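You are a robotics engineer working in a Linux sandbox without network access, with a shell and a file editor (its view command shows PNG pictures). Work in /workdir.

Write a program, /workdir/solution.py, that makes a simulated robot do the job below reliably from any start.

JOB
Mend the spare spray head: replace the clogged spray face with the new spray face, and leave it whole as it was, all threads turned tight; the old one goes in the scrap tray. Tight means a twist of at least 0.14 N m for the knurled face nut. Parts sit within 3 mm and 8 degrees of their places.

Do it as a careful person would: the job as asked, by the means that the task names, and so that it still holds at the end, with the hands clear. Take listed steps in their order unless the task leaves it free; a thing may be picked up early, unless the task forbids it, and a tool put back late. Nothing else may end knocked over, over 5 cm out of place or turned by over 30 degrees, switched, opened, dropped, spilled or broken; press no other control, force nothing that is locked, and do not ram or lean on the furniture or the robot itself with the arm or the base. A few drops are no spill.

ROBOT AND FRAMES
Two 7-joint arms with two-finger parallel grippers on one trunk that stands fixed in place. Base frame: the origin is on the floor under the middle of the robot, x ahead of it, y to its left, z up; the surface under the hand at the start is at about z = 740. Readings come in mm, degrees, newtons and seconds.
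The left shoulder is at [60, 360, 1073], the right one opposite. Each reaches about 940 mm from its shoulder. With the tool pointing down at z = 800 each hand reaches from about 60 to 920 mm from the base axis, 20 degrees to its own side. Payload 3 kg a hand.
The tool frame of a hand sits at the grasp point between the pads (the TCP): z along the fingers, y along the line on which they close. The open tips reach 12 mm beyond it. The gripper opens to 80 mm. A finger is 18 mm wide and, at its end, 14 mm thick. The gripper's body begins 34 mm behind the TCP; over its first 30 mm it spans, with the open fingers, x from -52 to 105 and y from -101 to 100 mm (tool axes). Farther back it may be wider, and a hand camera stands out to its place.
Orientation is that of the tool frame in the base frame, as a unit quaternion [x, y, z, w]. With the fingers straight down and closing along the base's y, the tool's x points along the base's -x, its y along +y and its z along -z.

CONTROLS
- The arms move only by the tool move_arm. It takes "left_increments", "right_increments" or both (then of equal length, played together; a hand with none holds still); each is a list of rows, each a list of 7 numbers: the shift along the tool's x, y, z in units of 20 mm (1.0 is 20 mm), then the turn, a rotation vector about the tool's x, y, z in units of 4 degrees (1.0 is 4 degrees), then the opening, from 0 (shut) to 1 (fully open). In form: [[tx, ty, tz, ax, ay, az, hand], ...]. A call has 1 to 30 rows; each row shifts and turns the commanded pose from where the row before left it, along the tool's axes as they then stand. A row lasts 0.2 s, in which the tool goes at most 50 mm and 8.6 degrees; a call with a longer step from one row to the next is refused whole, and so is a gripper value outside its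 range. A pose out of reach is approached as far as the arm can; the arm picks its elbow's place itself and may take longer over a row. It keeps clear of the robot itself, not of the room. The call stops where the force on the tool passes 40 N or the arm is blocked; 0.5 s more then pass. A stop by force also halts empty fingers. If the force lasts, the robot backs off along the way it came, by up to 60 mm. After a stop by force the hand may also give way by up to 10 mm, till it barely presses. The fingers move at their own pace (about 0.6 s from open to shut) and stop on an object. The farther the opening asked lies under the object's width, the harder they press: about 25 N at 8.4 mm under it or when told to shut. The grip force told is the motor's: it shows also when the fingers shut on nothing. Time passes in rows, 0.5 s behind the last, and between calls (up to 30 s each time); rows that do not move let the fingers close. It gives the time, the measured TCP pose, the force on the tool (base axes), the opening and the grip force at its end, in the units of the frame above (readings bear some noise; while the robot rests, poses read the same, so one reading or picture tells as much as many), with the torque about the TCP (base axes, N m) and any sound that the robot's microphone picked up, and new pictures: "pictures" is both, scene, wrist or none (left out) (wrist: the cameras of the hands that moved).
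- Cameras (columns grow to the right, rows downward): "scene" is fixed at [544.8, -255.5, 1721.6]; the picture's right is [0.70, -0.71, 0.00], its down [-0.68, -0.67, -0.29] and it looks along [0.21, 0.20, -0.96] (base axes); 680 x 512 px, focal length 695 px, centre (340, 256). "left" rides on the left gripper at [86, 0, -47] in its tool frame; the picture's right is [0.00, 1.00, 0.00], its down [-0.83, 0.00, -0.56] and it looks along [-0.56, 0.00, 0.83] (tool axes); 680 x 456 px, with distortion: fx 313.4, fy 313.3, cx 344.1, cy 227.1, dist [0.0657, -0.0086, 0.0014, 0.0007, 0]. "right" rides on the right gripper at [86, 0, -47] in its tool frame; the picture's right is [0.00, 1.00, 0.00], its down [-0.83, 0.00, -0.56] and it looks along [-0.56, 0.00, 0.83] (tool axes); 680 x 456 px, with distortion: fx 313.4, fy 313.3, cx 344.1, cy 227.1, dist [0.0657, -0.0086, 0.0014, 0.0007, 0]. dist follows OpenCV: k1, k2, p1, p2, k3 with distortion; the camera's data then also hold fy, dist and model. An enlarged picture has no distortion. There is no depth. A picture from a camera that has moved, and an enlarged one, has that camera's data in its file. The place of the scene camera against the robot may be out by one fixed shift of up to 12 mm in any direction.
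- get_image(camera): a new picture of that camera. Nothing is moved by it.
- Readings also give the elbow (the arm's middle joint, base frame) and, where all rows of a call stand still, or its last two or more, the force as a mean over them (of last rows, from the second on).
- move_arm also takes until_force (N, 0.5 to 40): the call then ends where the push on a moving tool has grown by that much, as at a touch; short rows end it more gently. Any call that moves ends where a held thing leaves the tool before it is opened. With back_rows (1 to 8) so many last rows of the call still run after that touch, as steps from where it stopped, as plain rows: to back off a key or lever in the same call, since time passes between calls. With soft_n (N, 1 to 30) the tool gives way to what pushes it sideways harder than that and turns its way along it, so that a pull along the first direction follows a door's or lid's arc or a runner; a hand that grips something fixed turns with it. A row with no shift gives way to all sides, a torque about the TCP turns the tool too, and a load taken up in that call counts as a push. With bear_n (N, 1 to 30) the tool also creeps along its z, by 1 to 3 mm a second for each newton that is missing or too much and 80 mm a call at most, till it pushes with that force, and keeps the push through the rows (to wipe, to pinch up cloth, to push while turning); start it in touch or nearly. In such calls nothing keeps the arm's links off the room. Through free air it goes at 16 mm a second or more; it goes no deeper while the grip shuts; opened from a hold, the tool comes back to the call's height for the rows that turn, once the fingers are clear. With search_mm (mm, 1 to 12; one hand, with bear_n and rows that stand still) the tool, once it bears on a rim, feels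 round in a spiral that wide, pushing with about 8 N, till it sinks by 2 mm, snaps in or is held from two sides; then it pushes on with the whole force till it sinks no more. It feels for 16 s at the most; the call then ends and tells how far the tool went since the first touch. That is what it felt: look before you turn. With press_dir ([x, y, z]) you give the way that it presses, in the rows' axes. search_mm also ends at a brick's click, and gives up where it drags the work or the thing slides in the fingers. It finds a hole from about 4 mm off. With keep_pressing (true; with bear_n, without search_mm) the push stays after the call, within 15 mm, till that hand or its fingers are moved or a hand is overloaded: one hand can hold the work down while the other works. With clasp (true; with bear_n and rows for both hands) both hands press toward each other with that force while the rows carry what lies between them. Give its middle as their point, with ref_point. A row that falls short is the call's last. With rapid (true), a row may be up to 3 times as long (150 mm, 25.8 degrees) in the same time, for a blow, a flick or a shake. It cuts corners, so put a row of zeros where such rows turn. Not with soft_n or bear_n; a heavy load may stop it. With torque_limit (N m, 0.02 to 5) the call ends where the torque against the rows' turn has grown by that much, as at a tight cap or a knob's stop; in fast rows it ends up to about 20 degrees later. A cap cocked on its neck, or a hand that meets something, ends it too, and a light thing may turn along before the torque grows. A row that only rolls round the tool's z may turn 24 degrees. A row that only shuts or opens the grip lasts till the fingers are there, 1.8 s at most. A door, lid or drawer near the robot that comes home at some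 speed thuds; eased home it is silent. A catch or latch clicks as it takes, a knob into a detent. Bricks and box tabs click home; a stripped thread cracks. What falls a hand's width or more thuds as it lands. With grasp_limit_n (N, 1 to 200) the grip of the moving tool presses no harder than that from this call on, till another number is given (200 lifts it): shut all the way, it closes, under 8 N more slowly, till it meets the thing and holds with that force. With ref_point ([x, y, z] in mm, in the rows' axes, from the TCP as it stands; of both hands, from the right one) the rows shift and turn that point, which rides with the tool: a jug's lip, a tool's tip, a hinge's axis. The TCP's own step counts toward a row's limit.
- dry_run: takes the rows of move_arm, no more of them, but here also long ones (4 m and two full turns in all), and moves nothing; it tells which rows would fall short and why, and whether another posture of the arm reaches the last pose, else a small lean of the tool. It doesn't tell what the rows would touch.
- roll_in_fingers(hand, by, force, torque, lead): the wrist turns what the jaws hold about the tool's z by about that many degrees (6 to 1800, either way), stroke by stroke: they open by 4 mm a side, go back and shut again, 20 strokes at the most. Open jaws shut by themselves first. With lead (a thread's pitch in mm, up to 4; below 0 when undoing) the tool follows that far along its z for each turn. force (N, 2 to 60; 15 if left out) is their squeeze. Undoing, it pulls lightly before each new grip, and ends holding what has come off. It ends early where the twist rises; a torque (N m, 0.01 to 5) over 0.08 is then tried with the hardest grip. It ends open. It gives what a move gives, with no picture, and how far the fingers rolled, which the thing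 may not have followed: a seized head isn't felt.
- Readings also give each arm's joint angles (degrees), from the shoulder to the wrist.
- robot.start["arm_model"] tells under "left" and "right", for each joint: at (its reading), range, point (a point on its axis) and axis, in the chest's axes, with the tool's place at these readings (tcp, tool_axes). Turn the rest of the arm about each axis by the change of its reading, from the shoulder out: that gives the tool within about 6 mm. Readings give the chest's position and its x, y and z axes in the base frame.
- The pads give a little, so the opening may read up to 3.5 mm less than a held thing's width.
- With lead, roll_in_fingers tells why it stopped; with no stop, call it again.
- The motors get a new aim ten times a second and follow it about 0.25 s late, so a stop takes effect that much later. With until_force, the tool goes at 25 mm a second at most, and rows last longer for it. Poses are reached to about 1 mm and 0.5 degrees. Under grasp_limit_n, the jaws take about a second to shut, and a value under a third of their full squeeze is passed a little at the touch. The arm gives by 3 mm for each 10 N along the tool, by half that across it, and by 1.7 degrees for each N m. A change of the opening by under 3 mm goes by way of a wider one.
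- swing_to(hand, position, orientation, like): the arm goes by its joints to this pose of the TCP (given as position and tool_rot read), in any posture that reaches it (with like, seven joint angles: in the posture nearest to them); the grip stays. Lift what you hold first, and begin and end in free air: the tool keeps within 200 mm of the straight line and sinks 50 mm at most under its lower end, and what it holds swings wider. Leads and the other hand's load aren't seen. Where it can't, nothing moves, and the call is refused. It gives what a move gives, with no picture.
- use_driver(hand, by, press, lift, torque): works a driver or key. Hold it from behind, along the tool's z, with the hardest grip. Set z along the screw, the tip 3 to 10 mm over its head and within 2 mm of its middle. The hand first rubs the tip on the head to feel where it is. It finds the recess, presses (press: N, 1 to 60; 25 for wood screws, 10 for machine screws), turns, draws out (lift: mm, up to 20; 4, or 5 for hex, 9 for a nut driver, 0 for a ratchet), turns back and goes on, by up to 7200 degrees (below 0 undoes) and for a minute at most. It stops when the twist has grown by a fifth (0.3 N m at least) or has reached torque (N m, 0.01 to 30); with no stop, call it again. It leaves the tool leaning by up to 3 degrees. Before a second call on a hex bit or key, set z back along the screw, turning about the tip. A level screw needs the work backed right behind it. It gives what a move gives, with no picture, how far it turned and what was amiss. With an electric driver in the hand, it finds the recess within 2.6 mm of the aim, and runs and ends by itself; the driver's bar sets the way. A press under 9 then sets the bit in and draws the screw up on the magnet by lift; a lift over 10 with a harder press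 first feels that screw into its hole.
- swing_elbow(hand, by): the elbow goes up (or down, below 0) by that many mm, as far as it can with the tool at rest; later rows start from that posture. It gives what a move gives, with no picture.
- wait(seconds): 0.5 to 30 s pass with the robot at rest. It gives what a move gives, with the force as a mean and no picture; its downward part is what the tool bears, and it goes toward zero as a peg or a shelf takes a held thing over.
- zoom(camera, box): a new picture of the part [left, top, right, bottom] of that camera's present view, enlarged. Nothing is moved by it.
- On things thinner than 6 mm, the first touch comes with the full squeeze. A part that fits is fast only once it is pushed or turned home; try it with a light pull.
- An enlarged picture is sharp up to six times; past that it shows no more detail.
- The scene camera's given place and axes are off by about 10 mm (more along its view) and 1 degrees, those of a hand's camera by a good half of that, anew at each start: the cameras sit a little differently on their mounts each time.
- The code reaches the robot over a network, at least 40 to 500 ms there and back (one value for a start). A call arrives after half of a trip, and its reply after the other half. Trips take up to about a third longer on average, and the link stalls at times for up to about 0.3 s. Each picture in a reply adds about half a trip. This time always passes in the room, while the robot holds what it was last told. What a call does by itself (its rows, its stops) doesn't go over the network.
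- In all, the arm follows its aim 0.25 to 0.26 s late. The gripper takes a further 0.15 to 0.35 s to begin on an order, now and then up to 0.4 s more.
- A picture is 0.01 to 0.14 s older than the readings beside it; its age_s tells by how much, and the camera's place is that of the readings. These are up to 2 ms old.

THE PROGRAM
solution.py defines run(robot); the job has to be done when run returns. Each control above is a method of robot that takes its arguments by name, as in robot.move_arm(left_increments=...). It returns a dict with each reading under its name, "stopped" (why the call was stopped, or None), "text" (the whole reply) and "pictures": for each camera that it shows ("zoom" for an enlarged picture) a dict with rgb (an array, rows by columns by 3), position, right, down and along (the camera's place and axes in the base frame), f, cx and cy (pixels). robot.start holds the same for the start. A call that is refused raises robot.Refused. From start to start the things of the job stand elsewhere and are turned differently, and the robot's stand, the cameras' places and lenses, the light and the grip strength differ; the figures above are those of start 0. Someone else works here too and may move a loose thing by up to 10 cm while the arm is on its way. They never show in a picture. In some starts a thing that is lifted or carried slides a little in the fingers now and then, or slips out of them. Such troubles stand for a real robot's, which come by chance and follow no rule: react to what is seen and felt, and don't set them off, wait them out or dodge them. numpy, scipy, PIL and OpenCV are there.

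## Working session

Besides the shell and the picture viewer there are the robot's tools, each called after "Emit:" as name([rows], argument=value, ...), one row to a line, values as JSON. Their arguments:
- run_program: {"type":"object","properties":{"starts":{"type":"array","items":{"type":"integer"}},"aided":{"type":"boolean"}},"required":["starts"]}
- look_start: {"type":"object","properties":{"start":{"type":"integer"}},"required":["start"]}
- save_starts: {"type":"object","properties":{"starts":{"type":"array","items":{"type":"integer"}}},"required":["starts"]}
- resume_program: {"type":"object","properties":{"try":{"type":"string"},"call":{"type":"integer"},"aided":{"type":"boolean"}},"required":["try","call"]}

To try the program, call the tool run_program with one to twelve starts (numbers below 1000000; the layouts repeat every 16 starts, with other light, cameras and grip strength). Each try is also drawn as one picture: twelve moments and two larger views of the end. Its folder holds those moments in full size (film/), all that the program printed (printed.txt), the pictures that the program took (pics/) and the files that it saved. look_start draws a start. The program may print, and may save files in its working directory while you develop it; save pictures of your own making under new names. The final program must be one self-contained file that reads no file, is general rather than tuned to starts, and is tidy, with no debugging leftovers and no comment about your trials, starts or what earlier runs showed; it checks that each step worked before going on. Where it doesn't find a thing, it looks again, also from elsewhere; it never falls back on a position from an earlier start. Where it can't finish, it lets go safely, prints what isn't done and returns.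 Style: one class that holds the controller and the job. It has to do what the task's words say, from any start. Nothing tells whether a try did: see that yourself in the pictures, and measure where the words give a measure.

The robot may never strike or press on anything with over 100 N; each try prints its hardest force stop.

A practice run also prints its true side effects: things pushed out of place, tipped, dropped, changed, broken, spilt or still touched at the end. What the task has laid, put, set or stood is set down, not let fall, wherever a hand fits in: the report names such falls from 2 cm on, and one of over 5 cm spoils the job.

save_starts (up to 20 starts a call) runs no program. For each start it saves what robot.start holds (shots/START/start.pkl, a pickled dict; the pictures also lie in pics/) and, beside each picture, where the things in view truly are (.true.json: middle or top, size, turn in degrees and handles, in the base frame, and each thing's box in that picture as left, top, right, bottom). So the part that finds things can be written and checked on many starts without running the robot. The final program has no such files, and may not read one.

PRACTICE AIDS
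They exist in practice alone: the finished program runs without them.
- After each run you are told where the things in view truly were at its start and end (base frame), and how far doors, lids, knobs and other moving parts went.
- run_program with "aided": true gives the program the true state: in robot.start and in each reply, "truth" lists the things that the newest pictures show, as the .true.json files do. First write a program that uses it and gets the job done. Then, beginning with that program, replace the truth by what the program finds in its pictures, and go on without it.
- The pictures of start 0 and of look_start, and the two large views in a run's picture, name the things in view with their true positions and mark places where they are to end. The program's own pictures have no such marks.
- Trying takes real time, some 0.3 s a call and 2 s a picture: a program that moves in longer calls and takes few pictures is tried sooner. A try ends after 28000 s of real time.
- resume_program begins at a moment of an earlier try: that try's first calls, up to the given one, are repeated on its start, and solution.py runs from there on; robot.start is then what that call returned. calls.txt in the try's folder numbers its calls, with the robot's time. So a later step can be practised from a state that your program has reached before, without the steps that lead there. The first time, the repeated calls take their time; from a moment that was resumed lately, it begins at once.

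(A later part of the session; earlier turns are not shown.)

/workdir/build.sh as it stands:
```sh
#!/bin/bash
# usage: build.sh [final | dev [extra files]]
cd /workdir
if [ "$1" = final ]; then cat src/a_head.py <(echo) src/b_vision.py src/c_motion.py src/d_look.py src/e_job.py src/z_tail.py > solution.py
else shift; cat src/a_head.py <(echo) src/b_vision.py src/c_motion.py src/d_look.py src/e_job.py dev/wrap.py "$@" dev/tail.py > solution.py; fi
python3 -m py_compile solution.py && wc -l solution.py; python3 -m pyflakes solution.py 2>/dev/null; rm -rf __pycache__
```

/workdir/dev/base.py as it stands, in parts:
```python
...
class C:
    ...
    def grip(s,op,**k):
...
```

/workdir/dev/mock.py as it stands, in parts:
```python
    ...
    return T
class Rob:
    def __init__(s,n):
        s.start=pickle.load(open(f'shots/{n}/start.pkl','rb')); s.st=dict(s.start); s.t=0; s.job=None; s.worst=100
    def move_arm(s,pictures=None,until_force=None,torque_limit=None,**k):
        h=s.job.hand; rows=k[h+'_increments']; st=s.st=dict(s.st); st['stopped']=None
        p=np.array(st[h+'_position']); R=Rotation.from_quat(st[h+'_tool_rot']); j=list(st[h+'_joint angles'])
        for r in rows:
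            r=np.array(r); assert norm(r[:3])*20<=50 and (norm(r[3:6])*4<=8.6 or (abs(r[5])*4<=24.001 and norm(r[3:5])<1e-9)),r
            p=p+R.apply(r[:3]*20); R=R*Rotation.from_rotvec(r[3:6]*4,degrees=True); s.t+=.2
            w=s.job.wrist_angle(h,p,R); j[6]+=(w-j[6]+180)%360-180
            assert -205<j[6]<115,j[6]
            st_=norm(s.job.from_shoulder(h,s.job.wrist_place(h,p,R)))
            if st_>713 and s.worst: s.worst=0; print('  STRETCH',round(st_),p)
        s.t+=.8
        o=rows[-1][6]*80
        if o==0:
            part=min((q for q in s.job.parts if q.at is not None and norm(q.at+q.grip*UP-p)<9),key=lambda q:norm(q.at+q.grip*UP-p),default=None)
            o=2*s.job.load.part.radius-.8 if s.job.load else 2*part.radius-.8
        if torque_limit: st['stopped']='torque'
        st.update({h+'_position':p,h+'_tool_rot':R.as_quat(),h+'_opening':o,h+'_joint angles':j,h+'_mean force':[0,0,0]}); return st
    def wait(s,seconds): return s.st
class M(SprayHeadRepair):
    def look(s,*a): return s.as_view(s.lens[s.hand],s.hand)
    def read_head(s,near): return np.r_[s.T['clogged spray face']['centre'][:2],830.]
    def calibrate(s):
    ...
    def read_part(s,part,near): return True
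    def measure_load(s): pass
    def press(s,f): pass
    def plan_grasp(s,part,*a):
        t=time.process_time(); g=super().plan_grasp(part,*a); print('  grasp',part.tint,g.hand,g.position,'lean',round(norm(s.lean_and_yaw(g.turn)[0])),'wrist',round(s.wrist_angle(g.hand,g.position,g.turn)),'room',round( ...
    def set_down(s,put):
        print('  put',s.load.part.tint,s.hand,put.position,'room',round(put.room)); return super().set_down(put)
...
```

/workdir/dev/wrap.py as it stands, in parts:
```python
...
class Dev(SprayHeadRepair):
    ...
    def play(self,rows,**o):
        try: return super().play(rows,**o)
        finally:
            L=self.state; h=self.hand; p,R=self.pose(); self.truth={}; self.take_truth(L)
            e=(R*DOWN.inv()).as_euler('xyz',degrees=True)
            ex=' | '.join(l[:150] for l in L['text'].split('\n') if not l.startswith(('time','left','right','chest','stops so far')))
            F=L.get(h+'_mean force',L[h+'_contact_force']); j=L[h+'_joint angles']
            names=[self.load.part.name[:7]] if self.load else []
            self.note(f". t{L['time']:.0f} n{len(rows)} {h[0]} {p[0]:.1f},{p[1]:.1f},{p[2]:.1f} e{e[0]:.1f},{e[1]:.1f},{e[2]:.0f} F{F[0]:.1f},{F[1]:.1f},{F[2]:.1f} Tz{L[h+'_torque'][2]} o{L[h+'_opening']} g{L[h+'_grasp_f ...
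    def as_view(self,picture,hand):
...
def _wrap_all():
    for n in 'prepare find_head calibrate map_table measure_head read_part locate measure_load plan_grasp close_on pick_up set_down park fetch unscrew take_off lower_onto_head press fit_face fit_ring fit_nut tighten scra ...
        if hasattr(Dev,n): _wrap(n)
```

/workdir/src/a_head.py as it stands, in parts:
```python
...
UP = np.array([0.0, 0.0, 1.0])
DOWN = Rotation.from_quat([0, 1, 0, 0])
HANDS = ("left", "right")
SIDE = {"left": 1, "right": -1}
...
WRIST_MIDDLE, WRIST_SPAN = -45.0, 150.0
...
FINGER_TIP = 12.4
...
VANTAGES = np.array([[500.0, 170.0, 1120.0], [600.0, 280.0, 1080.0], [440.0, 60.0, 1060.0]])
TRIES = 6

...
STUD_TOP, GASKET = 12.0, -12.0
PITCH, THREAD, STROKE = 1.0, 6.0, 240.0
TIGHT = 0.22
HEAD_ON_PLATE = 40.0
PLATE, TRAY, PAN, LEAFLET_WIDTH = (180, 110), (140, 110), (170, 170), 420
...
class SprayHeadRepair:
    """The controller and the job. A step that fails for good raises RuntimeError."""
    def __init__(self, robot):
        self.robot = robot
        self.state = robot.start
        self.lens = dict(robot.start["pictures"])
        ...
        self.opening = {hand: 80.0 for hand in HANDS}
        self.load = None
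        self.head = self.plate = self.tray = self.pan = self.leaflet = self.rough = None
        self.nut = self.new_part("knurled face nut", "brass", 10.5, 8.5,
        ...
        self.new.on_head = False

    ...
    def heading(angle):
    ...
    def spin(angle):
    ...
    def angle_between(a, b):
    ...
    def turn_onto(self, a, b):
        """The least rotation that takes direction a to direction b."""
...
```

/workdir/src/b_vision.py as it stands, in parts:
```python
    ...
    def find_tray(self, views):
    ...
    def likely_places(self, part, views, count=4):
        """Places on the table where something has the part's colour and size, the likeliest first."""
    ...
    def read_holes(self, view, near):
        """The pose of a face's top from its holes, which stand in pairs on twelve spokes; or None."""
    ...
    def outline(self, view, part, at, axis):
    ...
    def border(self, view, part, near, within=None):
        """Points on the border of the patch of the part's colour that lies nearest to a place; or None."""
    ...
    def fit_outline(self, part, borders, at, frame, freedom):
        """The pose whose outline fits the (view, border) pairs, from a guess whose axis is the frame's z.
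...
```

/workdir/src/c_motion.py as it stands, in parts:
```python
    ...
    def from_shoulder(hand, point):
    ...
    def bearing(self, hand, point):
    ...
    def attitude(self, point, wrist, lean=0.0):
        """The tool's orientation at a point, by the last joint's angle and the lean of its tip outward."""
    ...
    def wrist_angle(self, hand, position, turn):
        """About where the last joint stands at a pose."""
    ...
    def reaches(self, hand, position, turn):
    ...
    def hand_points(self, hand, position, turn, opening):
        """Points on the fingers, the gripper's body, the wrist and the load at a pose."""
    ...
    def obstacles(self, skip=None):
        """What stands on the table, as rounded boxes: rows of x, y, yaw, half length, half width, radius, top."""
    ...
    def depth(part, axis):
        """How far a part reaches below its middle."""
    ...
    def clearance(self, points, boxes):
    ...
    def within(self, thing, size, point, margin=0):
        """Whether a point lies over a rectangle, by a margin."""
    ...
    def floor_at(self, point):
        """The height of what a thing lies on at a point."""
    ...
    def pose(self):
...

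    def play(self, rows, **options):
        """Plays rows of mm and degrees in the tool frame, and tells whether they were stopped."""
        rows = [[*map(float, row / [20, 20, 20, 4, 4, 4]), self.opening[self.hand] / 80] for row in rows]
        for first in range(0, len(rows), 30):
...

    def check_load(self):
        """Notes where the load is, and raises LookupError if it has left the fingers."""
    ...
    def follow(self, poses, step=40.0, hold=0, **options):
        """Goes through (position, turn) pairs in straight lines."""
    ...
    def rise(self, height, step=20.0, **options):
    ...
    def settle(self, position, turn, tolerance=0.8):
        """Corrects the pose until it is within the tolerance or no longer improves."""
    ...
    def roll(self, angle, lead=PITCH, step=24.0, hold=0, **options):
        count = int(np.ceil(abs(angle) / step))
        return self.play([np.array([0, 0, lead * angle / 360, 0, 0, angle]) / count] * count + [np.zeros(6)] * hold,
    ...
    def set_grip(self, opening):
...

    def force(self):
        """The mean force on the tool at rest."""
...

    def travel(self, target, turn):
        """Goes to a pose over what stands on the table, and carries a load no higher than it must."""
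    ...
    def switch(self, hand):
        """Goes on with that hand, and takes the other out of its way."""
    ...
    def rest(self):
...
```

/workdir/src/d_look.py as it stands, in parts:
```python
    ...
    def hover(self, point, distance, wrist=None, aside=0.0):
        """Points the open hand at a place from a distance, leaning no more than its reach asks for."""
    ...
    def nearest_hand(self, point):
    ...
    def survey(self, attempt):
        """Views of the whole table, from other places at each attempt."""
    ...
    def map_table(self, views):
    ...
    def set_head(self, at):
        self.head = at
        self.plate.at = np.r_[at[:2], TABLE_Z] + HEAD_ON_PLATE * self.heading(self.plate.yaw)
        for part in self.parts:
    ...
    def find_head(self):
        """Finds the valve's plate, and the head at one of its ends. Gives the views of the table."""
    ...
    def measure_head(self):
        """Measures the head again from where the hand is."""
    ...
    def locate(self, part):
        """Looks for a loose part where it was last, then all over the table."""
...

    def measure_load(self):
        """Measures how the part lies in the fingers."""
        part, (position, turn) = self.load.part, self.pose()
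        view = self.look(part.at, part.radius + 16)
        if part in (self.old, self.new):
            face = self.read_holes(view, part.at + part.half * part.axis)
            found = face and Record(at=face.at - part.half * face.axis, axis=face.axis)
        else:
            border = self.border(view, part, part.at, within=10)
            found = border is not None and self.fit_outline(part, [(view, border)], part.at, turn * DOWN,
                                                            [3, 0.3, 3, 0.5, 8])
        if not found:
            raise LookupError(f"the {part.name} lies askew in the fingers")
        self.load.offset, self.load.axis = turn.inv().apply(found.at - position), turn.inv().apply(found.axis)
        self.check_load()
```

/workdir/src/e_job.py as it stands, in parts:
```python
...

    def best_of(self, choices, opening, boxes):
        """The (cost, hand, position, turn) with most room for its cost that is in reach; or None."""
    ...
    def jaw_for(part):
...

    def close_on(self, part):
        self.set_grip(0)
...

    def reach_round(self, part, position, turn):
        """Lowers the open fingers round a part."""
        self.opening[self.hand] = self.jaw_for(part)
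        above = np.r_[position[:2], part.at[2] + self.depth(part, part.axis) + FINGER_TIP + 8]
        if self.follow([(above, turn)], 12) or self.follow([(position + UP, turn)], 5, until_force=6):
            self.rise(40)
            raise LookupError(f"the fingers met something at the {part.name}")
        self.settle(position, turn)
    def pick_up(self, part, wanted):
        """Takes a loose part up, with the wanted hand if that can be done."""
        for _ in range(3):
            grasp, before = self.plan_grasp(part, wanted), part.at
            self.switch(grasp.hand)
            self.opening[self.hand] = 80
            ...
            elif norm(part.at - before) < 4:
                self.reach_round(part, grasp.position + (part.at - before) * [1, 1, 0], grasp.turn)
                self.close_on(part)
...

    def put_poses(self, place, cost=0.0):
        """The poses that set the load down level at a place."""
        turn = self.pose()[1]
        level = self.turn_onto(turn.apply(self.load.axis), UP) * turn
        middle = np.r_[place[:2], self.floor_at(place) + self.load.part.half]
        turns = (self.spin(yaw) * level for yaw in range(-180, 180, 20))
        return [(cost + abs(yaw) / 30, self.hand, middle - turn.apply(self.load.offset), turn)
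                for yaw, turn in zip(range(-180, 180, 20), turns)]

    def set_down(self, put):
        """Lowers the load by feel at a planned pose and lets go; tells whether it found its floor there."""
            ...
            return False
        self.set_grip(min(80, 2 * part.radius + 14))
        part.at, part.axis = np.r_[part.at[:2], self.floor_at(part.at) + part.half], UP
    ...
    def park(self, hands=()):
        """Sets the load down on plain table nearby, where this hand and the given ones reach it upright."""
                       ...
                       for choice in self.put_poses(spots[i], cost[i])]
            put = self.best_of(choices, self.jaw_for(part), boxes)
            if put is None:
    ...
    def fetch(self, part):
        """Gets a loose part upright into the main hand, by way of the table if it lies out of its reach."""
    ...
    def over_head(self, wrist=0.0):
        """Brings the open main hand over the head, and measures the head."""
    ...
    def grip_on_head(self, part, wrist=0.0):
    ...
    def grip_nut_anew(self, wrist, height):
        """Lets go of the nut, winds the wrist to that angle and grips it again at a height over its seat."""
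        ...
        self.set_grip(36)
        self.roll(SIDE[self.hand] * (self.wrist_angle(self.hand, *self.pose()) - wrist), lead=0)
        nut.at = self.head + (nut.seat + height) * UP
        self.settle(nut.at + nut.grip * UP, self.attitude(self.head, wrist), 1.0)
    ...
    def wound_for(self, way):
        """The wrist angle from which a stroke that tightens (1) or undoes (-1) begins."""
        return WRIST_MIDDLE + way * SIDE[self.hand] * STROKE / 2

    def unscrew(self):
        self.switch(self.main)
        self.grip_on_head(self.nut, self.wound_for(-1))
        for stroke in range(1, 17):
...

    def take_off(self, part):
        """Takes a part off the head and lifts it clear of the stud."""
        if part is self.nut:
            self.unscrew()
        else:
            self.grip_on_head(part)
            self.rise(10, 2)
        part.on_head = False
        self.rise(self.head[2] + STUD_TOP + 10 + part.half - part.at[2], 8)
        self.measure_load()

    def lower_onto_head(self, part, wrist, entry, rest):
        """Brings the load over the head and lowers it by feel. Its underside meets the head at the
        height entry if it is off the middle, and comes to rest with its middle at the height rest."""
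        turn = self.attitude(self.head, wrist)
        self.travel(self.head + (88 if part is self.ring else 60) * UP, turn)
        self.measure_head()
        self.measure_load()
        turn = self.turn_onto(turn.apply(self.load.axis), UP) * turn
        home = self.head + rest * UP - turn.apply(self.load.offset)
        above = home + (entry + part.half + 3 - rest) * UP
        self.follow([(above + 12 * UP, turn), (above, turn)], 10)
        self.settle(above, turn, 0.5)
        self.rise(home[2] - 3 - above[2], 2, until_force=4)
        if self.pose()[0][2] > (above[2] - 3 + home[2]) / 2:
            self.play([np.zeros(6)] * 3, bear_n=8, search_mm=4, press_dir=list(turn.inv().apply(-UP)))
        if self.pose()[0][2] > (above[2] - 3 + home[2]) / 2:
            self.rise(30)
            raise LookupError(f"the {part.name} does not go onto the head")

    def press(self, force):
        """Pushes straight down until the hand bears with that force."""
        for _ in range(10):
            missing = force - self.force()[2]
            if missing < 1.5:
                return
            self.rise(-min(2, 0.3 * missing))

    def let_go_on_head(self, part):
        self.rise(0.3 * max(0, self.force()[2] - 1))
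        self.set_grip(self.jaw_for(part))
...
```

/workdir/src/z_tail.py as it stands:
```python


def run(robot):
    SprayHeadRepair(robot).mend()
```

```bash
cd /workdir && grep -A1 "> measure_load" runs/008_start6/printed.txt | grep view; cat > dev/lib.py <<'EOF'
import pickle,json,glob,sys,time,numpy as np
from PIL import Image
exec(''.join(open(f'/workdir/src/{n}.py').read() for n in 'a_head b_vision c_motion d_look e_job'.split()))
np.set_printoptions(precision=2,suppress=True,linewidth=200)
def load(run,n):
    D=pickle.load(open(f'/workdir/runs/{run}/v{n:03d}.pkl','rb'))
    J=SprayHeadRepair(Record(start=pickle.load(open('/workdir/shots/0/start.pkl','rb'))))
    h=J.hand=D['hand']; J.grey[h]=D['grey']; J.mount[h]=D['mount']; J.opening[h]=D['opening']
    J.state=dict(J.state); J.state[h+'_position']=D['pose'][0]; J.state[h+'_tool_rot']=D['pose'][1]
    v=J.as_view(D['pic'],h); J.look=lambda *a:v
    return J,v,D
def rgb8(v): return np.clip(v.rgb,0,255).astype(np.uint8).copy()
def dots(im,P,c):
    for p in P: cv2.circle(im,(int(round(p[0])),int(round(p[1]))),1,c,-1)
def poly(im,P,c): cv2.polylines(im,[np.round(P*8).astype(np.int32)],True,c,1,cv2.LINE_AA,3)
def mont(ims,cols=2,out='/tmp/a.png',scale=1):
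    ims=[cv2.resize(i,(int(680*scale),int(456*scale)),interpolation=cv2.INTER_AREA) for i in ims]
    while len(ims)%cols: ims.append(0*ims[0])
    Image.fromarray(np.vstack([np.hstack(ims[i:i+cols]) for i in range(0,len(ims),cols)])).save(out)
EOF
cat > /tmp/t.py <<'EOF'
exec(open('/workdir/dev/lib.py').read())
ims=[]
for n,name,off in ((14,'nut',[0.4,0,8.3]),(31,'nut',[0,0,8.5]),(16,'ring',[-.3,0,1.2]),(27,'ring',[0,0,1.7])):
    J,v,D=load('008_start6',n); part=getattr(J,name); p,R=J.pose(); at=p+R.apply(off); part.axis=R.apply(-UP)
    im=rgb8(v); b=J.border(v,part,at,10); dots(im,b,(255,0,0)); poly(im,J.outline(v,part,at,part.axis),(0,0,255)); ims.append(im)
mont(ims)
EOF
python3 /tmp/t.py
```

```text
  view 14
  view 16
   view 18
   view 23
   view 27
   view 31
```

View /tmp/a.png

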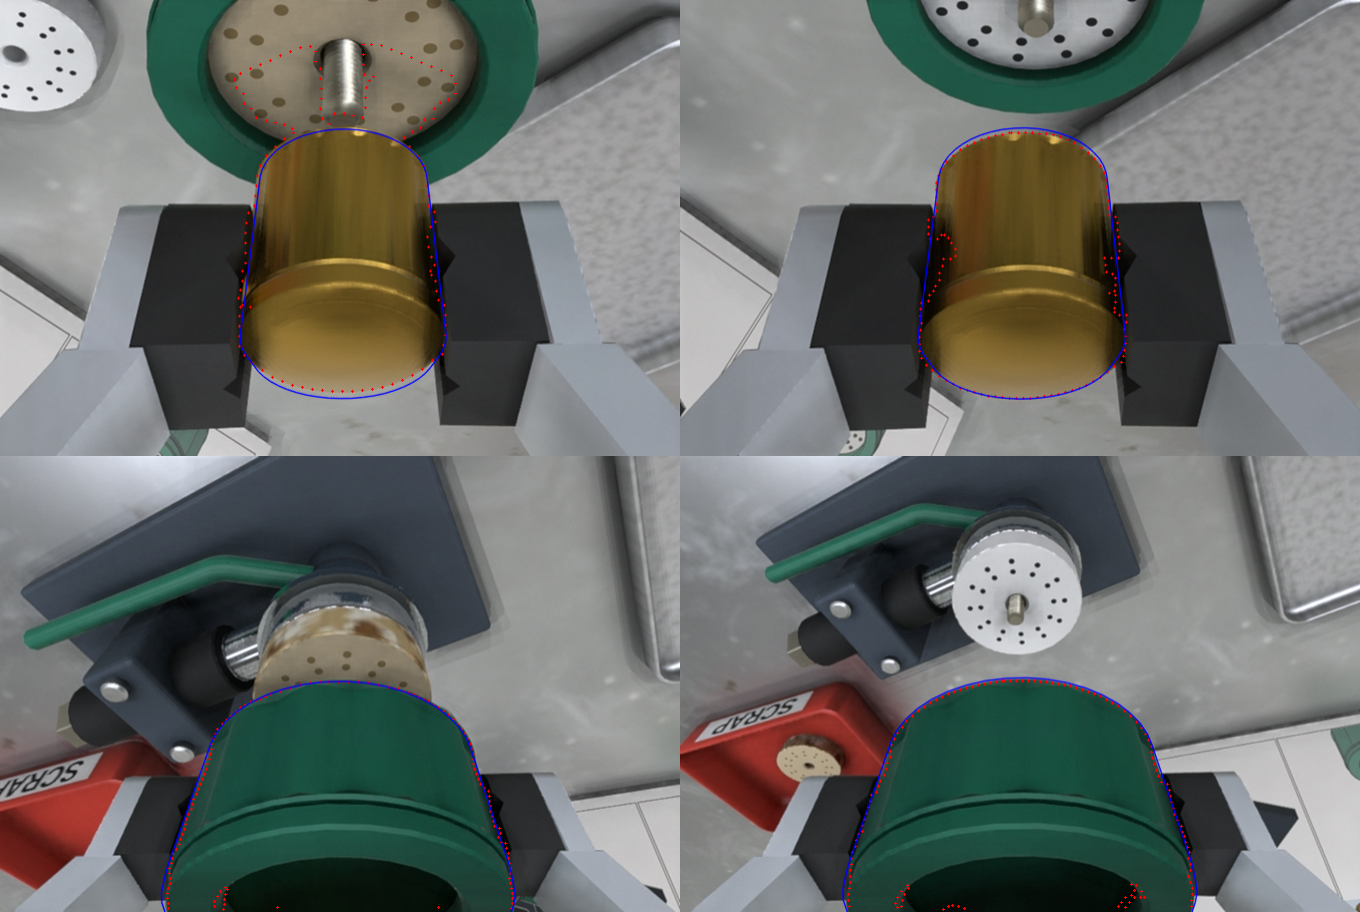

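```bash
cd /workdir && python3 - <<'EOF'
p='src/d_look.py'; s=open(p).read()
a=s.index('    def measure_load(self):')
s=s[:a]+'''    def measure_load(self):
        """Looks whether the load has slid in the fingers, and notes how it lies now."""
        part, (position, turn) = self.load.part, self.pose()
        view = self.look(part.at, part.radius + 16)
        if part in (self.old, self.new):
            face = self.read_holes(view, part.at + part.half * part.axis)
            found = face and Record(at=face.at - part.half * face.axis, axis=face.axis, fit=1)
        else:
            border = self.border(view, part, part.at, within=10)
            found = border is not None and self.fit_outline(part, [(view, border)], part.at, turn * DOWN,
                                                            [3, 0.3, 3, 0.5, 8])
            if found and norm(found.at - part.at) < 1.6 and self.angle_between(found.axis, part.axis) < 5:
                return
        if not found or found.fit < 0.5:
            raise LookupError(f"the {part.name} lies askew in the fingers")
        self.load.offset, self.load.axis = turn.inv().apply(found.at - position), turn.inv().apply(found.axis)
        self.check_load()
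'''
open(p,'w').write(s)

p='src/a_head.py'; s=open(p).read()
s=s.replace('''        self.load = None
''','''        self.load, self.heard, self.head_lost = None, "", True
''',1)
s=s.replace('TIGHT = 0.22','SNUG, TIGHT, TWIST_MOST, SQUEEZE = 0.1, 0.18, 0.4, 34')
s=s.replace('TRIES = 6','EASY_REACH = 785.0\nTRIES = 8')
open(p,'w').write(s)

p='src/c_motion.py'; s=open(p).read()
s=s.replace('''                                             **options)
            self.check_load()
''','''                                             grasp_limit_n=SQUEEZE, **options)
            self.heard += str(self.state.get("heard", ""))
            self.check_load()
''')
a=s.index('    def force(self):'); b=s.index('    def travel(')
s=s[:a]+'''    def press(self, force, rows=8, **options):
        """Bears straight down with a force."""
        down = self.pose()[1].inv().apply(-UP)
        self.play([np.zeros(6)] * rows, bear_n=force, press_dir=down.tolist(), **options)

'''+s[b:]
open(p,'w').write(s)

p='src/e_job.py'; s=open(p).read()
a=s.index('    def take_off(self')
s=s[:a]+'''    def take_off(self, part):
        """Takes a part off the head and lifts it clear of the stud."""
        if part is self.nut:
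            self.unscrew()
        else:
            self.grip_on_head(part)
            self.rise(10, 2)
        part.on_head = False
        self.rise(self.head[2] + STUD_TOP + 10 + part.half - part.at[2], 8)

    def lower_onto_head(self, part, wrist, entry, rest):
        """Brings the load over the head and lowers it by feel. Its underside meets the head at the
        height entry if it is off the middle, and it comes to rest with its middle at the height rest."""
        self.travel(self.head + (88 if part is self.ring else 60) * UP, self.attitude(self.head, wrist))
        self.measure_head()
        self.measure_load()
        turn = self.turn_onto(part.axis, UP) * self.pose()[1]
        home = self.head + rest * UP - turn.apply(self.load.offset)
        rim = home + (entry + part.half - rest) * UP
        self.follow([(rim + 15 * UP, turn), (rim + 3 * UP, turn)], 10)
        self.settle(rim + 3 * UP, turn, 0.6)
        self.rise(home[2] - rim[2] - 6, 3, until_force=4)
        if self.pose()[0][2] > home[2] + 3:
            self.press(8, 3, search_mm=4)
        if self.pose()[0][2] > home[2] + 3:
            self.rise(rim[2] + 15 - self.pose()[0][2], 5)
            raise LookupError(f"the {part.name} does not go onto the head")

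    def let_go_on_head(self, part):
        part.on_head = True
        self.set_grip(self.jaw_for(part))
        self.rise(self.head[2] + 40 - self.pose()[0][2])

    def run_nut_down(self):
        """Turns the nut in quick strokes until it is snug; ends with a fresh grip."""
        for stroke in range(1, 17):
            stopped = self.roll(STROKE, torque_limit=SNUG)
            self.grip_nut_anew(self.wound_for(1), max(0.0, THREAD - stroke * PITCH * STROKE / 360))
            if stopped and self.roll(45, step=3, torque_limit=TIGHT):
                return
            if stopped:
                self.grip_nut_anew(self.wound_for(1), max(0.0, THREAD - stroke * PITCH * STROKE / 360))
        raise LookupError("the nut does not take its thread")

    def tighten(self):
        """Turns the snug nut finger-tight, then proves with a fresh grip that it bears the twist."""
        for _ in range(4):
            self.grip_nut_anew(WRIST_MIDDLE, 0)
            self.roll(30, step=3, torque_limit=TWIST_MOST)
            self.grip_nut_anew(WRIST_MIDDLE, 0)
            if self.roll(12, step=2, torque_limit=TIGHT):
                return
        raise RuntimeError("the nut does not get tight")

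    def nut_height(self):
        """How far the nut stands over its seat, felt with the shut fingertips."""
        top = self.head + (self.nut.seat + self.nut.half + FINGER_TIP) * UP
        self.follow([(top + 12 * UP, self.pose()[1])])
        self.set_grip(0)
        self.rise(-16, 2, until_force=3)
        height = self.pose()[0][2] - top[2]
        self.rise(20)
        return height

    # ------------------------------------------------------------------ the job

    def prepare(self, _):
        views = self.find_head()
        self.main = self.nearest_hand(self.head)
        for hand in sorted(HANDS, key=lambda hand: hand == self.main):
            self.switch(hand)
            self.calibrate()
        self.map_table(views)
        self.new.at = next(iter(self.likely_places(self.new, views)), None)

    def draw_head_near(self):
        """Slides the valve a little nearer by its head, if the upright hand cannot reach that."""
        for _ in range(3):
            way = self.from_shoulder(self.main, self.head) * [1, 1, 0]
            beyond = norm(way) - EASY_REACH
            if beyond < 5:
                return
            if beyond > 42:
                break
            self.over_head()
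            turn = self.attitude(self.head, 0, 5 + beyond / 3)
            self.reach_round(self.ring, self.ring.at + 3 * UP, turn)
            self.set_grip(0)
            self.follow([(self.pose()[0] - (beyond + 3) * way / norm(way), turn)], 3)
            self.set_grip(80)
            self.set_head(np.r_[self.pose()[0][:2], self.head[2]])
            self.rise(50)
            self.over_head()
        raise RuntimeError("the spray head is out of reach")

    def strip(self, part):
        if part.on_head:
            self.draw_head_near()
            self.take_off(part)
            self.park()

    def scrap(self, old):
        """Sets the old face down in the tray, by way of the table if only the other hand reaches that."""
        if self.tray is None:
            self.look_for_tray()
        hand = self.nearest_hand(self.tray.at)
        if old.on_head:
            self.take_off(old)
        else:
            self.pick_up(old, hand)
        put = self.plan_put_in_tray()
        if put is None:
            self.park([hand])
            self.pick_up(old, hand)
            put = self.plan_put_in_tray()
        if put is None or not self.set_down(put):
            self.tray = None
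            raise LookupError("the way into the tray is not free")
        self.hover(old.at, 150)
        self.tray = self.find_tray([self.look()])
        if not (self.read_part(old, old.at) and self.within(self.tray, TRAY, old.at, old.radius)):
            raise LookupError(f"the {old.name} is not seen in the tray")

    def plan_put_in_tray(self):
        inward = -self.heading(self.bearing(self.hand, self.tray.at))
        choices = [choice for shift in (0, 8, 16) for choice in self.put_poses(self.tray.at + shift * inward, shift / 4)]
        return self.best_of(choices, 2 * self.old.radius + 14, self.obstacles())

    def look_for_tray(self):
        for attempt in range(len(VANTAGES)):
            self.map_table(self.survey(attempt))
            if self.tray:
                return
        raise RuntimeError("the scrap tray is not found")

    def fit_face(self, new):
        if not new.on_head:
            self.fetch(new)
            self.lower_onto_head(new, 0, STUD_TOP, new.seat)
            self.press(10)
            self.let_go_on_head(new)
        self.over_head()

    def fit_ring(self, ring):
        self.fetch(ring)
        self.heard = ""
        self.lower_onto_head(ring, 0, 0, ring.seat)
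        for force in (10, 16, 22):
            self.press(force)
            if "snap" in self.heard:
                return self.let_go_on_head(ring)
        self.rise(45, 5)
        raise LookupError(f"the {ring.name} does not snap home")

    def fit_nut(self, nut):
        if nut.on_head:
            self.take_off(nut)
        else:
            self.fetch(nut)
        self.lower_onto_head(nut, self.wound_for(1), STUD_TOP, nut.seat + THREAD)
        self.press(3)
        nut.on_head = True
        self.rise(-1)
        self.run_nut_down()
        self.tighten()
        self.let_go_on_head(nut)
        if self.nut_height() > 1.5:
            raise LookupError("the nut is tight above its seat")

    def recover(self, part):
        """Frees the hand after a trouble, and finds the head and the part again."""
        if self.load and self.load.part.on_head:
            self.let_go_on_head(self.load.part)
        elif self.load:
            self.park()
        if part and self.head_lost:
            self.map_table(self.find_head())
        if part and not part.on_head:
            self.locate(part)

    def attempt(self, step, part):
        for tried in range(TRIES):
            try:
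                if tried:
                    self.recover(part)
                return step(part)
            except LookupError as trouble:
                print(f"Trying again: {trouble}.")
        raise RuntimeError("it went wrong too often")

    def mend(self):
        steps = [("find the spray head", self.prepare, None),
                 ("take the nut off", self.strip, self.nut),
                 ("take the bumper ring off", self.strip, self.ring),
                 ("put the clogged face in the scrap tray", self.scrap, self.old),
                 ("fit the new face", self.fit_face, self.new),
                 ("fit the bumper ring", self.fit_ring, self.ring),
                 ("turn the nut tight", self.fit_nut, self.nut)]
        try:
            while steps:
                self.attempt(*steps[0][1:])
                steps.pop(0)
        except (RuntimeError, self.robot.Refused) as trouble:
            print(f"Stopped: {trouble}. Not done: {'; '.join(step[0] for step in steps)}.")
        self.withdraw()

    def withdraw(self):
        """Sets down whatever is held, and takes the hand clear of the work."""
        for leave in (lambda: self.recover(None), self.rest):
            try:
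                leave()
            except (LookupError, RuntimeError, self.robot.Refused) as trouble:
                print(f"While leaving: {trouble}.")
'''
s=s.replace('''        for _ in range(3):
            grasp, before = self.plan_grasp(part, wanted), part.at
''','''        if part.at is None:
            self.locate(part)
        for _ in range(4):
            grasp, before = self.plan_grasp(part, wanted), part.at
''')
s=s.replace('''    def unscrew(self):
        self.switch(self.main)
''','''    def unscrew(self):
''')
s=s.replace("return WRIST_MIDDLE + way * SIDE[self.hand] * STROKE / 2","return WRIST_MIDDLE + way * SIDE[self.main] * STROKE / 2")
s=s.replace('''        self.roll(SIDE[self.hand] * (self.wrist_angle(self.hand, *self.pose()) - wrist), lead=0)
''','''        self.roll(SIDE[self.hand] * (self.wrist_angle(self.hand, *self.pose()) - wrist), lead=0)
''')
open(p,'w').write(s)
p='src/d_look.py'; s=open(p).read()
s=s.replace('''        self.head = at
''','''        self.head, self.head_lost = at, False
''')
open(p,'w').write(s)
p='src/c_motion.py'; s=open(p).read()
s=s.replace("count = int(np.ceil(abs(angle) / step))","count = int(max(1, np.ceil(abs(angle) / step)))")
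open(p,'w').write(s)
p='dev/wrap.py'; s=open(p).read()
s=s.replace("drag_head","draw_head_near nut_height recover run_nut_down")
s=s.replace("            F=L.get(","            if 'heard' in L['text'] and 'heard' not in L: ex+=str(list(L))\n            F=L.get(")
open(p,'w').write(s)
p='dev/mock.py'; s=open(p).read()
s=s.replace("class Rob:\n","class Rob:\n    class Refused(Exception): pass\n")
s=s.replace("    def press(s,f): pass","    def press(s,*f,**k): s.heard+='snap'\n    def nut_height(s): return 0\n    def find_tray(s,v): return s.tray or super().find_tray(v)")
s=s.replace("return np.r_[s.T['clogged spray face']['centre'][:2],830.]","return near if s.rough is not None else np.r_[s.T['clogged spray face']['centre'][:2],830.]")
s=s.replace("o=2*s.job.load.part.radius-.8 if s.job.load else 2*part.radius-.8","o=2*s.job.load.part.radius-.8 if s.job.load else 2*part.radius-.8 if part else 0")
open(p,'w').write(s)
EOF
python3 dev/mock.py 12 3 4 7 8 9 10 11 13 14 15 2>&1 | grep -v "brass\|green"
```

```text
start 12 [805.0, -52.0, 824.0]
  put tan right [ 816. -333.  758.] room 10
  grasp white right [662. 142. 754.] lean 0 wrist 20 room 20 cpu 0.2
  main right sim 277 cpu 12
start 3 [720.0, 56.0, 824.0]
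  put tan left [ 520. -120.  754.] room 20
  grasp tan right [ 520. -120.  754.] lean 0 wrist -42 room 20 cpu 0.2
  put tan right [ 788. -206.  758.] room 10
Stopped: no hand can get at the new spray face. Not done: fit the new face; fit the bumper ring; turn the nut tight.
  main left sim 192 cpu 12
start 4 [739.0, 165.0, 824.0]
  put tan left [540. 100. 754.] room 20
  grasp tan right [540. 100. 754.] lean 0 wrist -46 room 20 cpu 0.2
  put tan right [778. -78. 758.] room 10
  grasp white left [636. 268. 754.] lean 0 wrist 39 room 10 cpu 0.2
  main left sim 284 cpu 13
start 7 [746.0, 99.0, 824.0]
  put tan left [500. 160. 754.] room 20
  grasp tan right [500. 160. 754.] lean 0 wrist -40 room 20 cpu 0.2
  put tan right [ 800. -191.  758.] room 10
  grasp white left [774. 348. 754.] lean 0 wrist -69 room 9 cpu 0.2
  main left sim 287 cpu 12
start 8 [622.0, -3.0, 824.0]
  put tan right [ 736. -262.  758.] room 10
  grasp white right [594. 204. 754.] lean 0 wrist -133 room 20 cpu 0.2
  main right sim 259 cpu 11
start 9 [700.0, -5.0, 824.0]
  put tan right [ 763. -296.  758.] room 10
  grasp white right [636.  98. 754.] lean 0 wrist 58 room 7 cpu 0.3
  main right sim 258 cpu 12
start 10 [780.0, 136.0, 824.0]
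  put tan left [520.  80. 754.] room 20
  grasp tan right [520.  80. 754.] lean 0 wrist -46 room 20 cpu 0.2
  put tan right [ 765. -126.  758.] room 10
  grasp white left [656.  88. 754.] lean 0 wrist 25 room 20 cpu 0.2
  main left sim 290 cpu 11
start 11 [679.0, 87.0, 824.0]
  put tan left [520. 160. 754.] room 20
  grasp tan right [520. 160. 754.] lean 0 wrist -31 room 20 cpu 0.2
  put tan right [ 682. -153.  758.] room 10
  grasp white left [540. 280. 754.] lean 0 wrist 9 room 16 cpu 0.2
  main left sim 282 cpu 12
start 13 [642.0, -47.0, 824.0]
  put tan right [ 764. -324.  758.] room 10
  grasp white left [712. 142. 754.] lean 0 wrist 8 room 20 cpu 0.2
  put white left [580.  60. 754.] room 20
  grasp white right [580.  60. 754.] lean 0 wrist 69 room 20 cpu 0.2
  main right sim 286 cpu 12
start 14 [663.0, 45.0, 824.0]
  put tan left [480. -60. 754.] room 20
  grasp tan right [480. -60. 754.] lean 0 wrist -4 room 20 cpu 0.2
  put tan right [ 779. -195.  758.] room 10
  grasp white left [792. 264. 754.] lean 0 wrist 7 room 15 cpu 0.2
  main left sim 284 cpu 11
start 15 [585.0, 154.0, 824.0]
  put tan left [ 680. -115.  758.] room 9
  grasp white left [740. 128. 754.] lean 0 wrist -61 room 14 cpu 0.2
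  main left sim 257 cpu 11
```

```bash
cd /workdir && python3 - <<'EOF'
p='src/e_job.py'; s=open(p).read()
a=s.index('    def best_of('); b=s.index('    def close_on(')
s=s[:a]+'''    def best_of(self, choices, boxes, least=1.0):
        """The choice of hand, pose and opening that is in reach and has most room for its cost; or None."""
        best, most = None, -np.inf
        for choice in sorted(choices, key=lambda choice: choice.cost):
            pose = choice.hand, choice.position, choice.turn
            if 20 - choice.cost <= most:
                break
            if self.reaches(*pose) and self.reaches(choice.hand, choice.position + 60 * UP, choice.turn):
                choice.room = min(20, self.clearance(self.hand_points(*pose, choice.opening), boxes))
                worth = (choice.room + 3 * min(0, choice.room - 4) - choice.cost
                         - abs(self.wrist_angle(*pose) - WRIST_MIDDLE) / 40)
                if choice.room > least and worth > most:
                    best, most = choice, worth
        return best

    @staticmethod
    def jaw_for(part, play=20):
        return min(80, 2 * part.radius + play)

    def plan_grasp(self, part, wanted):
        """How to take a loose part: best upright and with the wanted hand, and not as was blocked before."""
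        floor = part.at[2] - self.depth(part, part.axis)
        boxes, choices = self.obstacles(skip=part), []
        for yaw, tilt in product(range(0, 360, 10), (0, -10, 10, -15, 15, -20, 20, -25, 25, -30, 30, -35, 35)):
            turn = self.spin(yaw) * DOWN * Rotation.from_euler("y", tilt, degrees=True)
            tips = FINGER_TIP * np.cos(np.radians(tilt)) + 9 * abs(np.sin(np.radians(tilt)))
            position = np.r_[part.at[:2], max(part.at[2] + part.grip, floor + tips + 1.2)]
            blocked = sum(norm(position - place) < 15 and abs(turn.apply([0, 1, 0]) @ across) > 0.96
                          for place, across in self.blocked)
            for hand, play in product(HANDS, (20, 10)):
                cost = 14 * (hand != wanted or tilt != 0) + abs(tilt) / 2 + 7 * (play == 10) + 30 * blocked
                choices.append(Record(cost=cost, hand=hand, position=position, turn=turn,
                                      opening=self.jaw_for(part, play)))
        grasp = self.best_of(choices, boxes[boxes[:, 6] > floor + 3], least=-8)
        if grasp is None:
            raise RuntimeError(f"no hand can get at the {part.name}")
        return grasp

'''+s[b:]
s=s.replace('''    def reach_round(self, part, position, turn):
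        """Lowers the open fingers round a part."""
        self.opening[self.hand] = self.jaw_for(part)
''','''    def reach_round(self, part, position, turn, opening=None):
        """Lowers the open fingers round a part."""
        self.opening[self.hand] = opening or self.jaw_for(part)
''')
s=s.replace('''until_force=6):
            self.rise(40)
''','''until_force=5):
            self.blocked.append((position, turn.apply([0, 1, 0])))
            self.rise(40)
''')
s=s.replace("(part.at - before) * [1, 1, 0], grasp.turn)","(part.at - before) * [1, 1, 0], grasp.turn, grasp.opening)")
a=s.index('    def put_poses('); b=s.index('    def set_down(')
s=s[:a]+'''    def put_poses(self, place, cost=0.0):
        """The ways to set the load down level at a place."""
        part = self.load.part
        level = self.turn_onto(part.axis, UP) * self.pose()[1]
        middle = np.r_[place[:2], self.floor_at(place) + part.half]
        return [Record(cost=cost + abs(yaw) / 30, hand=self.hand, turn=self.spin(yaw) * level,
                       position=middle - (self.spin(yaw) * level).apply(self.load.offset), opening=self.jaw_for(part, 14))
                for yaw in range(-180, 180, 20)]

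'''+s[b:]
s=s.replace("self.set_grip(min(80, 2 * part.radius + 14))","self.set_grip(put.opening)")
s=s.replace("self.best_of(choices, self.jaw_for(part), boxes)","self.best_of(choices, boxes)")
s=s.replace("self.best_of(choices, 2 * self.old.radius + 14, self.obstacles())","self.best_of(choices, self.obstacles())")
open(p,'w').write(s)
p='src/a_head.py'; s=open(p).read()
s=s.replace('''self.load, self.heard, self.head_lost = None, "", True''','''self.load, self.heard, self.blocked, self.head_lost = None, "", [], True''')
open(p,'w').write(s)
EOF
python3 dev/mock.py 3 0 5 6 9 2>&1 | grep -v "brass\|green\|tan"; ./build.sh dev
```

```text
start 3 [720.0, 56.0, 824.0]
  grasp white left [802. 288. 754.] lean 0 wrist -44 room 0 cpu 2.1
  main left sim 284 cpu 14
start 0 [683.0, -65.0, 824.0]
  grasp white right [844. -34. 756.] lean 25 wrist -157 room 11 cpu 0.7
  put white right [ 640. -320.  756.] room 20
  grasp white right [ 640. -320.  754.] lean 0 wrist 14 room 20 cpu 0.2
  main right sim 286 cpu 13
start 5 [675.0, 56.0, 824.0]
  grasp white right [846. -14. 756.] lean 30 wrist -186 room 9 cpu 0.6
  put white right [560. -80. 757.] room 20
  grasp white left [560. -80. 754.] lean 0 wrist 41 room 20 cpu 0.2
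  main left sim 316 cpu 13
start 6 [655.0, 52.0, 824.0]
  grasp white right [778.  32. 756.] lean 15 wrist -141 room 16 cpu 1.0
  put white right [ 580. -200.  756.] room 20
  grasp white left [ 580. -200.  754.] lean 0 wrist 27 room 20 cpu 0.2
  main left sim 316 cpu 13
start 9 [700.0, -5.0, 824.0]
  grasp white right [636.  98. 754.] lean 0 wrist 58 room 7 cpu 0.4
  main right sim 258 cpu 12
1258 solution.py
```

```bash
cd /workdir && ls && cat build.sh && wc -l src/* dev/* && cat src/a_head.py
```

```text
build.sh
dev
pics
runs
shots
solution.py
src
start0
#!/bin/bash
# usage: build.sh [final | dev [extra files]]
cd /workdir
if [ "$1" = final ]; then cat src/a_head.py <(echo) src/b_vision.py src/c_motion.py src/d_look.py src/e_job.py src/z_tail.py > solution.py
else shift; cat src/a_head.py <(echo) src/b_vision.py src/c_motion.py src/d_look.py src/e_job.py dev/wrap.py "$@" dev/tail.py > solution.py; fi
python3 -m py_compile solution.py && wc -l solution.py; python3 -m pyflakes solution.py 2>/dev/null; rm -rf __pycache__
  105 src/a_head.py
  323 src/b_vision.py
  209 src/c_motion.py
  175 src/d_look.py
  391 src/e_job.py
    4 src/z_tail.py
   77 dev/base.py
    1 dev/cal1.npy
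   20 dev/exp_tighten.py
   30 dev/exp_twist.py
   47 dev/geo.py
   19 dev/lib.py
   50 dev/mock.py
    9 dev/mont.py
   16 dev/ortho.py
   22 dev/ov.py
    5 dev/tail.py
   18 dev/tv.py
    8 dev/tv2.py
   14 dev/tv3.py
   18 dev/tv4.py
   49 dev/wrap.py
 1610 total
"""Mend the spare spray head.

The nut and the bumper ring come off and are parked on the table, the clogged face goes in the scrap
tray, the new face goes on the stud, the ring is pushed home and the nut is turned tight.
Lengths are in mm and angles in degrees, in the base frame unless the tool frame is named.
"""
from itertools import product
from types import SimpleNamespace as Record

import cv2
import numpy as np
from numpy.linalg import norm
from scipy.optimize import least_squares
from scipy.spatial.transform import Rotation

UP = np.array([0.0, 0.0, 1.0])
DOWN = Rotation.from_quat([0, 1, 0, 0])
HANDS = ("left", "right")
SIDE = {"left": 1, "right": -1}

# The robot.
TABLE_Z = 740.0
SHOULDER = np.array([60.0, 360.0, 1073.0])
WRIST_REACH, WRIST_BACK, WRIST_ASIDE = 708.0, 207.0, 88.0
WRIST_MIDDLE, WRIST_SPAN = -45.0, 150.0
CAMERA_AT = np.array([86.0, 0.0, -47.0])
CAMERA_AXES = np.array([[0, 1, 0], [-0.827, 0, -0.562], [-0.562, 0, 0.827]]).T
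FINGER_TIP = 12.4
GRIPPER_BODY = np.array(list(product(np.linspace(-52, 105, 9), np.linspace(-101, 101, 11), (-34, -95))))
REST = np.array([420.0, 430.0, 1080.0])
VANTAGES = np.array([[500.0, 170.0, 1120.0], [600.0, 280.0, 1080.0], [440.0, 60.0, 1060.0]])
EASY_REACH = 785.0
TRIES = 8

# The work. Heights on the head count from the top of a seated spray face.
FACE_TOP_Z = TABLE_Z + 90
STUD_TOP, GASKET = 12.0, -12.0
PITCH, THREAD, STROKE = 1.0, 6.0, 240.0
SNUG, TIGHT, TWIST_MOST, SQUEEZE = 0.1, 0.18, 0.4, 34
HEAD_ON_PLATE = 40.0
PLATE, TRAY, PAN, LEAFLET_WIDTH = (180, 110), (140, 110), (170, 170), 420
HOLES = np.array([[r * np.cos(a), r * np.sin(a), 0]
                  for r in (13.6, 17.6) for a in np.radians(np.arange(0, 360, 30))])

# The map of the table top: its middle, its cells to a side, and their width.
MAP_MIDDLE, MAP_CELLS, MAP_STEP = np.array([700.0, 0.0]), 600, 2.0
MAP = MAP_MIDDLE + MAP_STEP * (np.moveaxis(np.indices((MAP_CELLS, MAP_CELLS)), 0, 2) - MAP_CELLS // 2)


class SprayHeadRepair:
    """The controller and the job. A step that fails for good raises RuntimeError."""

    def __init__(self, robot):
        self.robot = robot
        self.state = robot.start
        self.lens = dict(robot.start["pictures"])
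        self.grey = {hand: np.median(self.lens[hand]["rgb"].reshape(-1, 3), axis=0) for hand in HANDS}
        self.mount = {hand: np.zeros(6) for hand in HANDS}
        self.hand = self.main = "left"
        self.opening = {hand: 80.0 for hand in HANDS}
        self.load, self.heard, self.blocked, self.head_lost = None, "", [], True
        self.head = self.plate = self.tray = self.pan = self.leaflet = self.rough = None
        self.nut = self.new_part("knurled face nut", "brass", 10.5, 8.5,
                                 [(-10.5, 10.8), (5, 10.9), (9.1, 11), (10.5, 9.8)])
        self.ring = self.new_part("bumper ring", "green", -10, 1.5,
                                  [(-14, 29.7), (10, 30), (12.5, 29.7), (14, 28.6)])
        self.old = self.new_part("clogged spray face", "tan", -6, 7.5, [(-6, 24), (6, 24)])
        self.new = self.new_part("new spray face", "white", -6, 7.5, [(-6, 24), (6, 24)])
        self.parts = [self.nut, self.ring, self.old, self.new]
        self.new.on_head = False

    @staticmethod
    def new_part(name, tint, seat, grip, profile):
        """A round part. seat: its middle's height on the head; grip: the TCP's height over its middle;
        profile: (height, radius) pairs from its middle."""
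        profile = np.array(profile, float)
        return Record(name=name, tint=tint, seat=seat, grip=grip, profile=profile, on_head=True,
                      half=profile[-1, 0], radius=round(profile[:, 1].max()), at=None, axis=UP)

    # ------------------------------------------------------------------ geometry

    @staticmethod
    def heading(angle):
        return np.array([np.cos(np.radians(angle)), np.sin(np.radians(angle)), 0.0])

    @staticmethod
    def spin(angle):
        return Rotation.from_euler("z", angle, degrees=True)

    @staticmethod
    def angle_between(a, b):
        return np.degrees(np.arctan2(norm(np.cross(a, b)), np.dot(a, b)))

    def turn_onto(self, a, b):
        """The least rotation that takes direction a to direction b."""
        axis = np.cross(a, b)
        axis = axis / norm(axis) if norm(axis) > 1e-9 else np.array([1.0, 0.0, 0.0])
        return Rotation.from_rotvec(axis * self.angle_between(a, b), degrees=True)

    def circles(self, profile, at, axis, count=48):
        """Points on the circles of a profile that is set at a place along an axis."""
        a = np.linspace(0, 2 * np.pi, count, endpoint=False)
        local = np.concatenate([np.c_[r * np.cos(a), r * np.sin(a), np.full(count, z)] for z, r in profile])
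        return at + self.turn_onto(UP, axis).apply(local)
```

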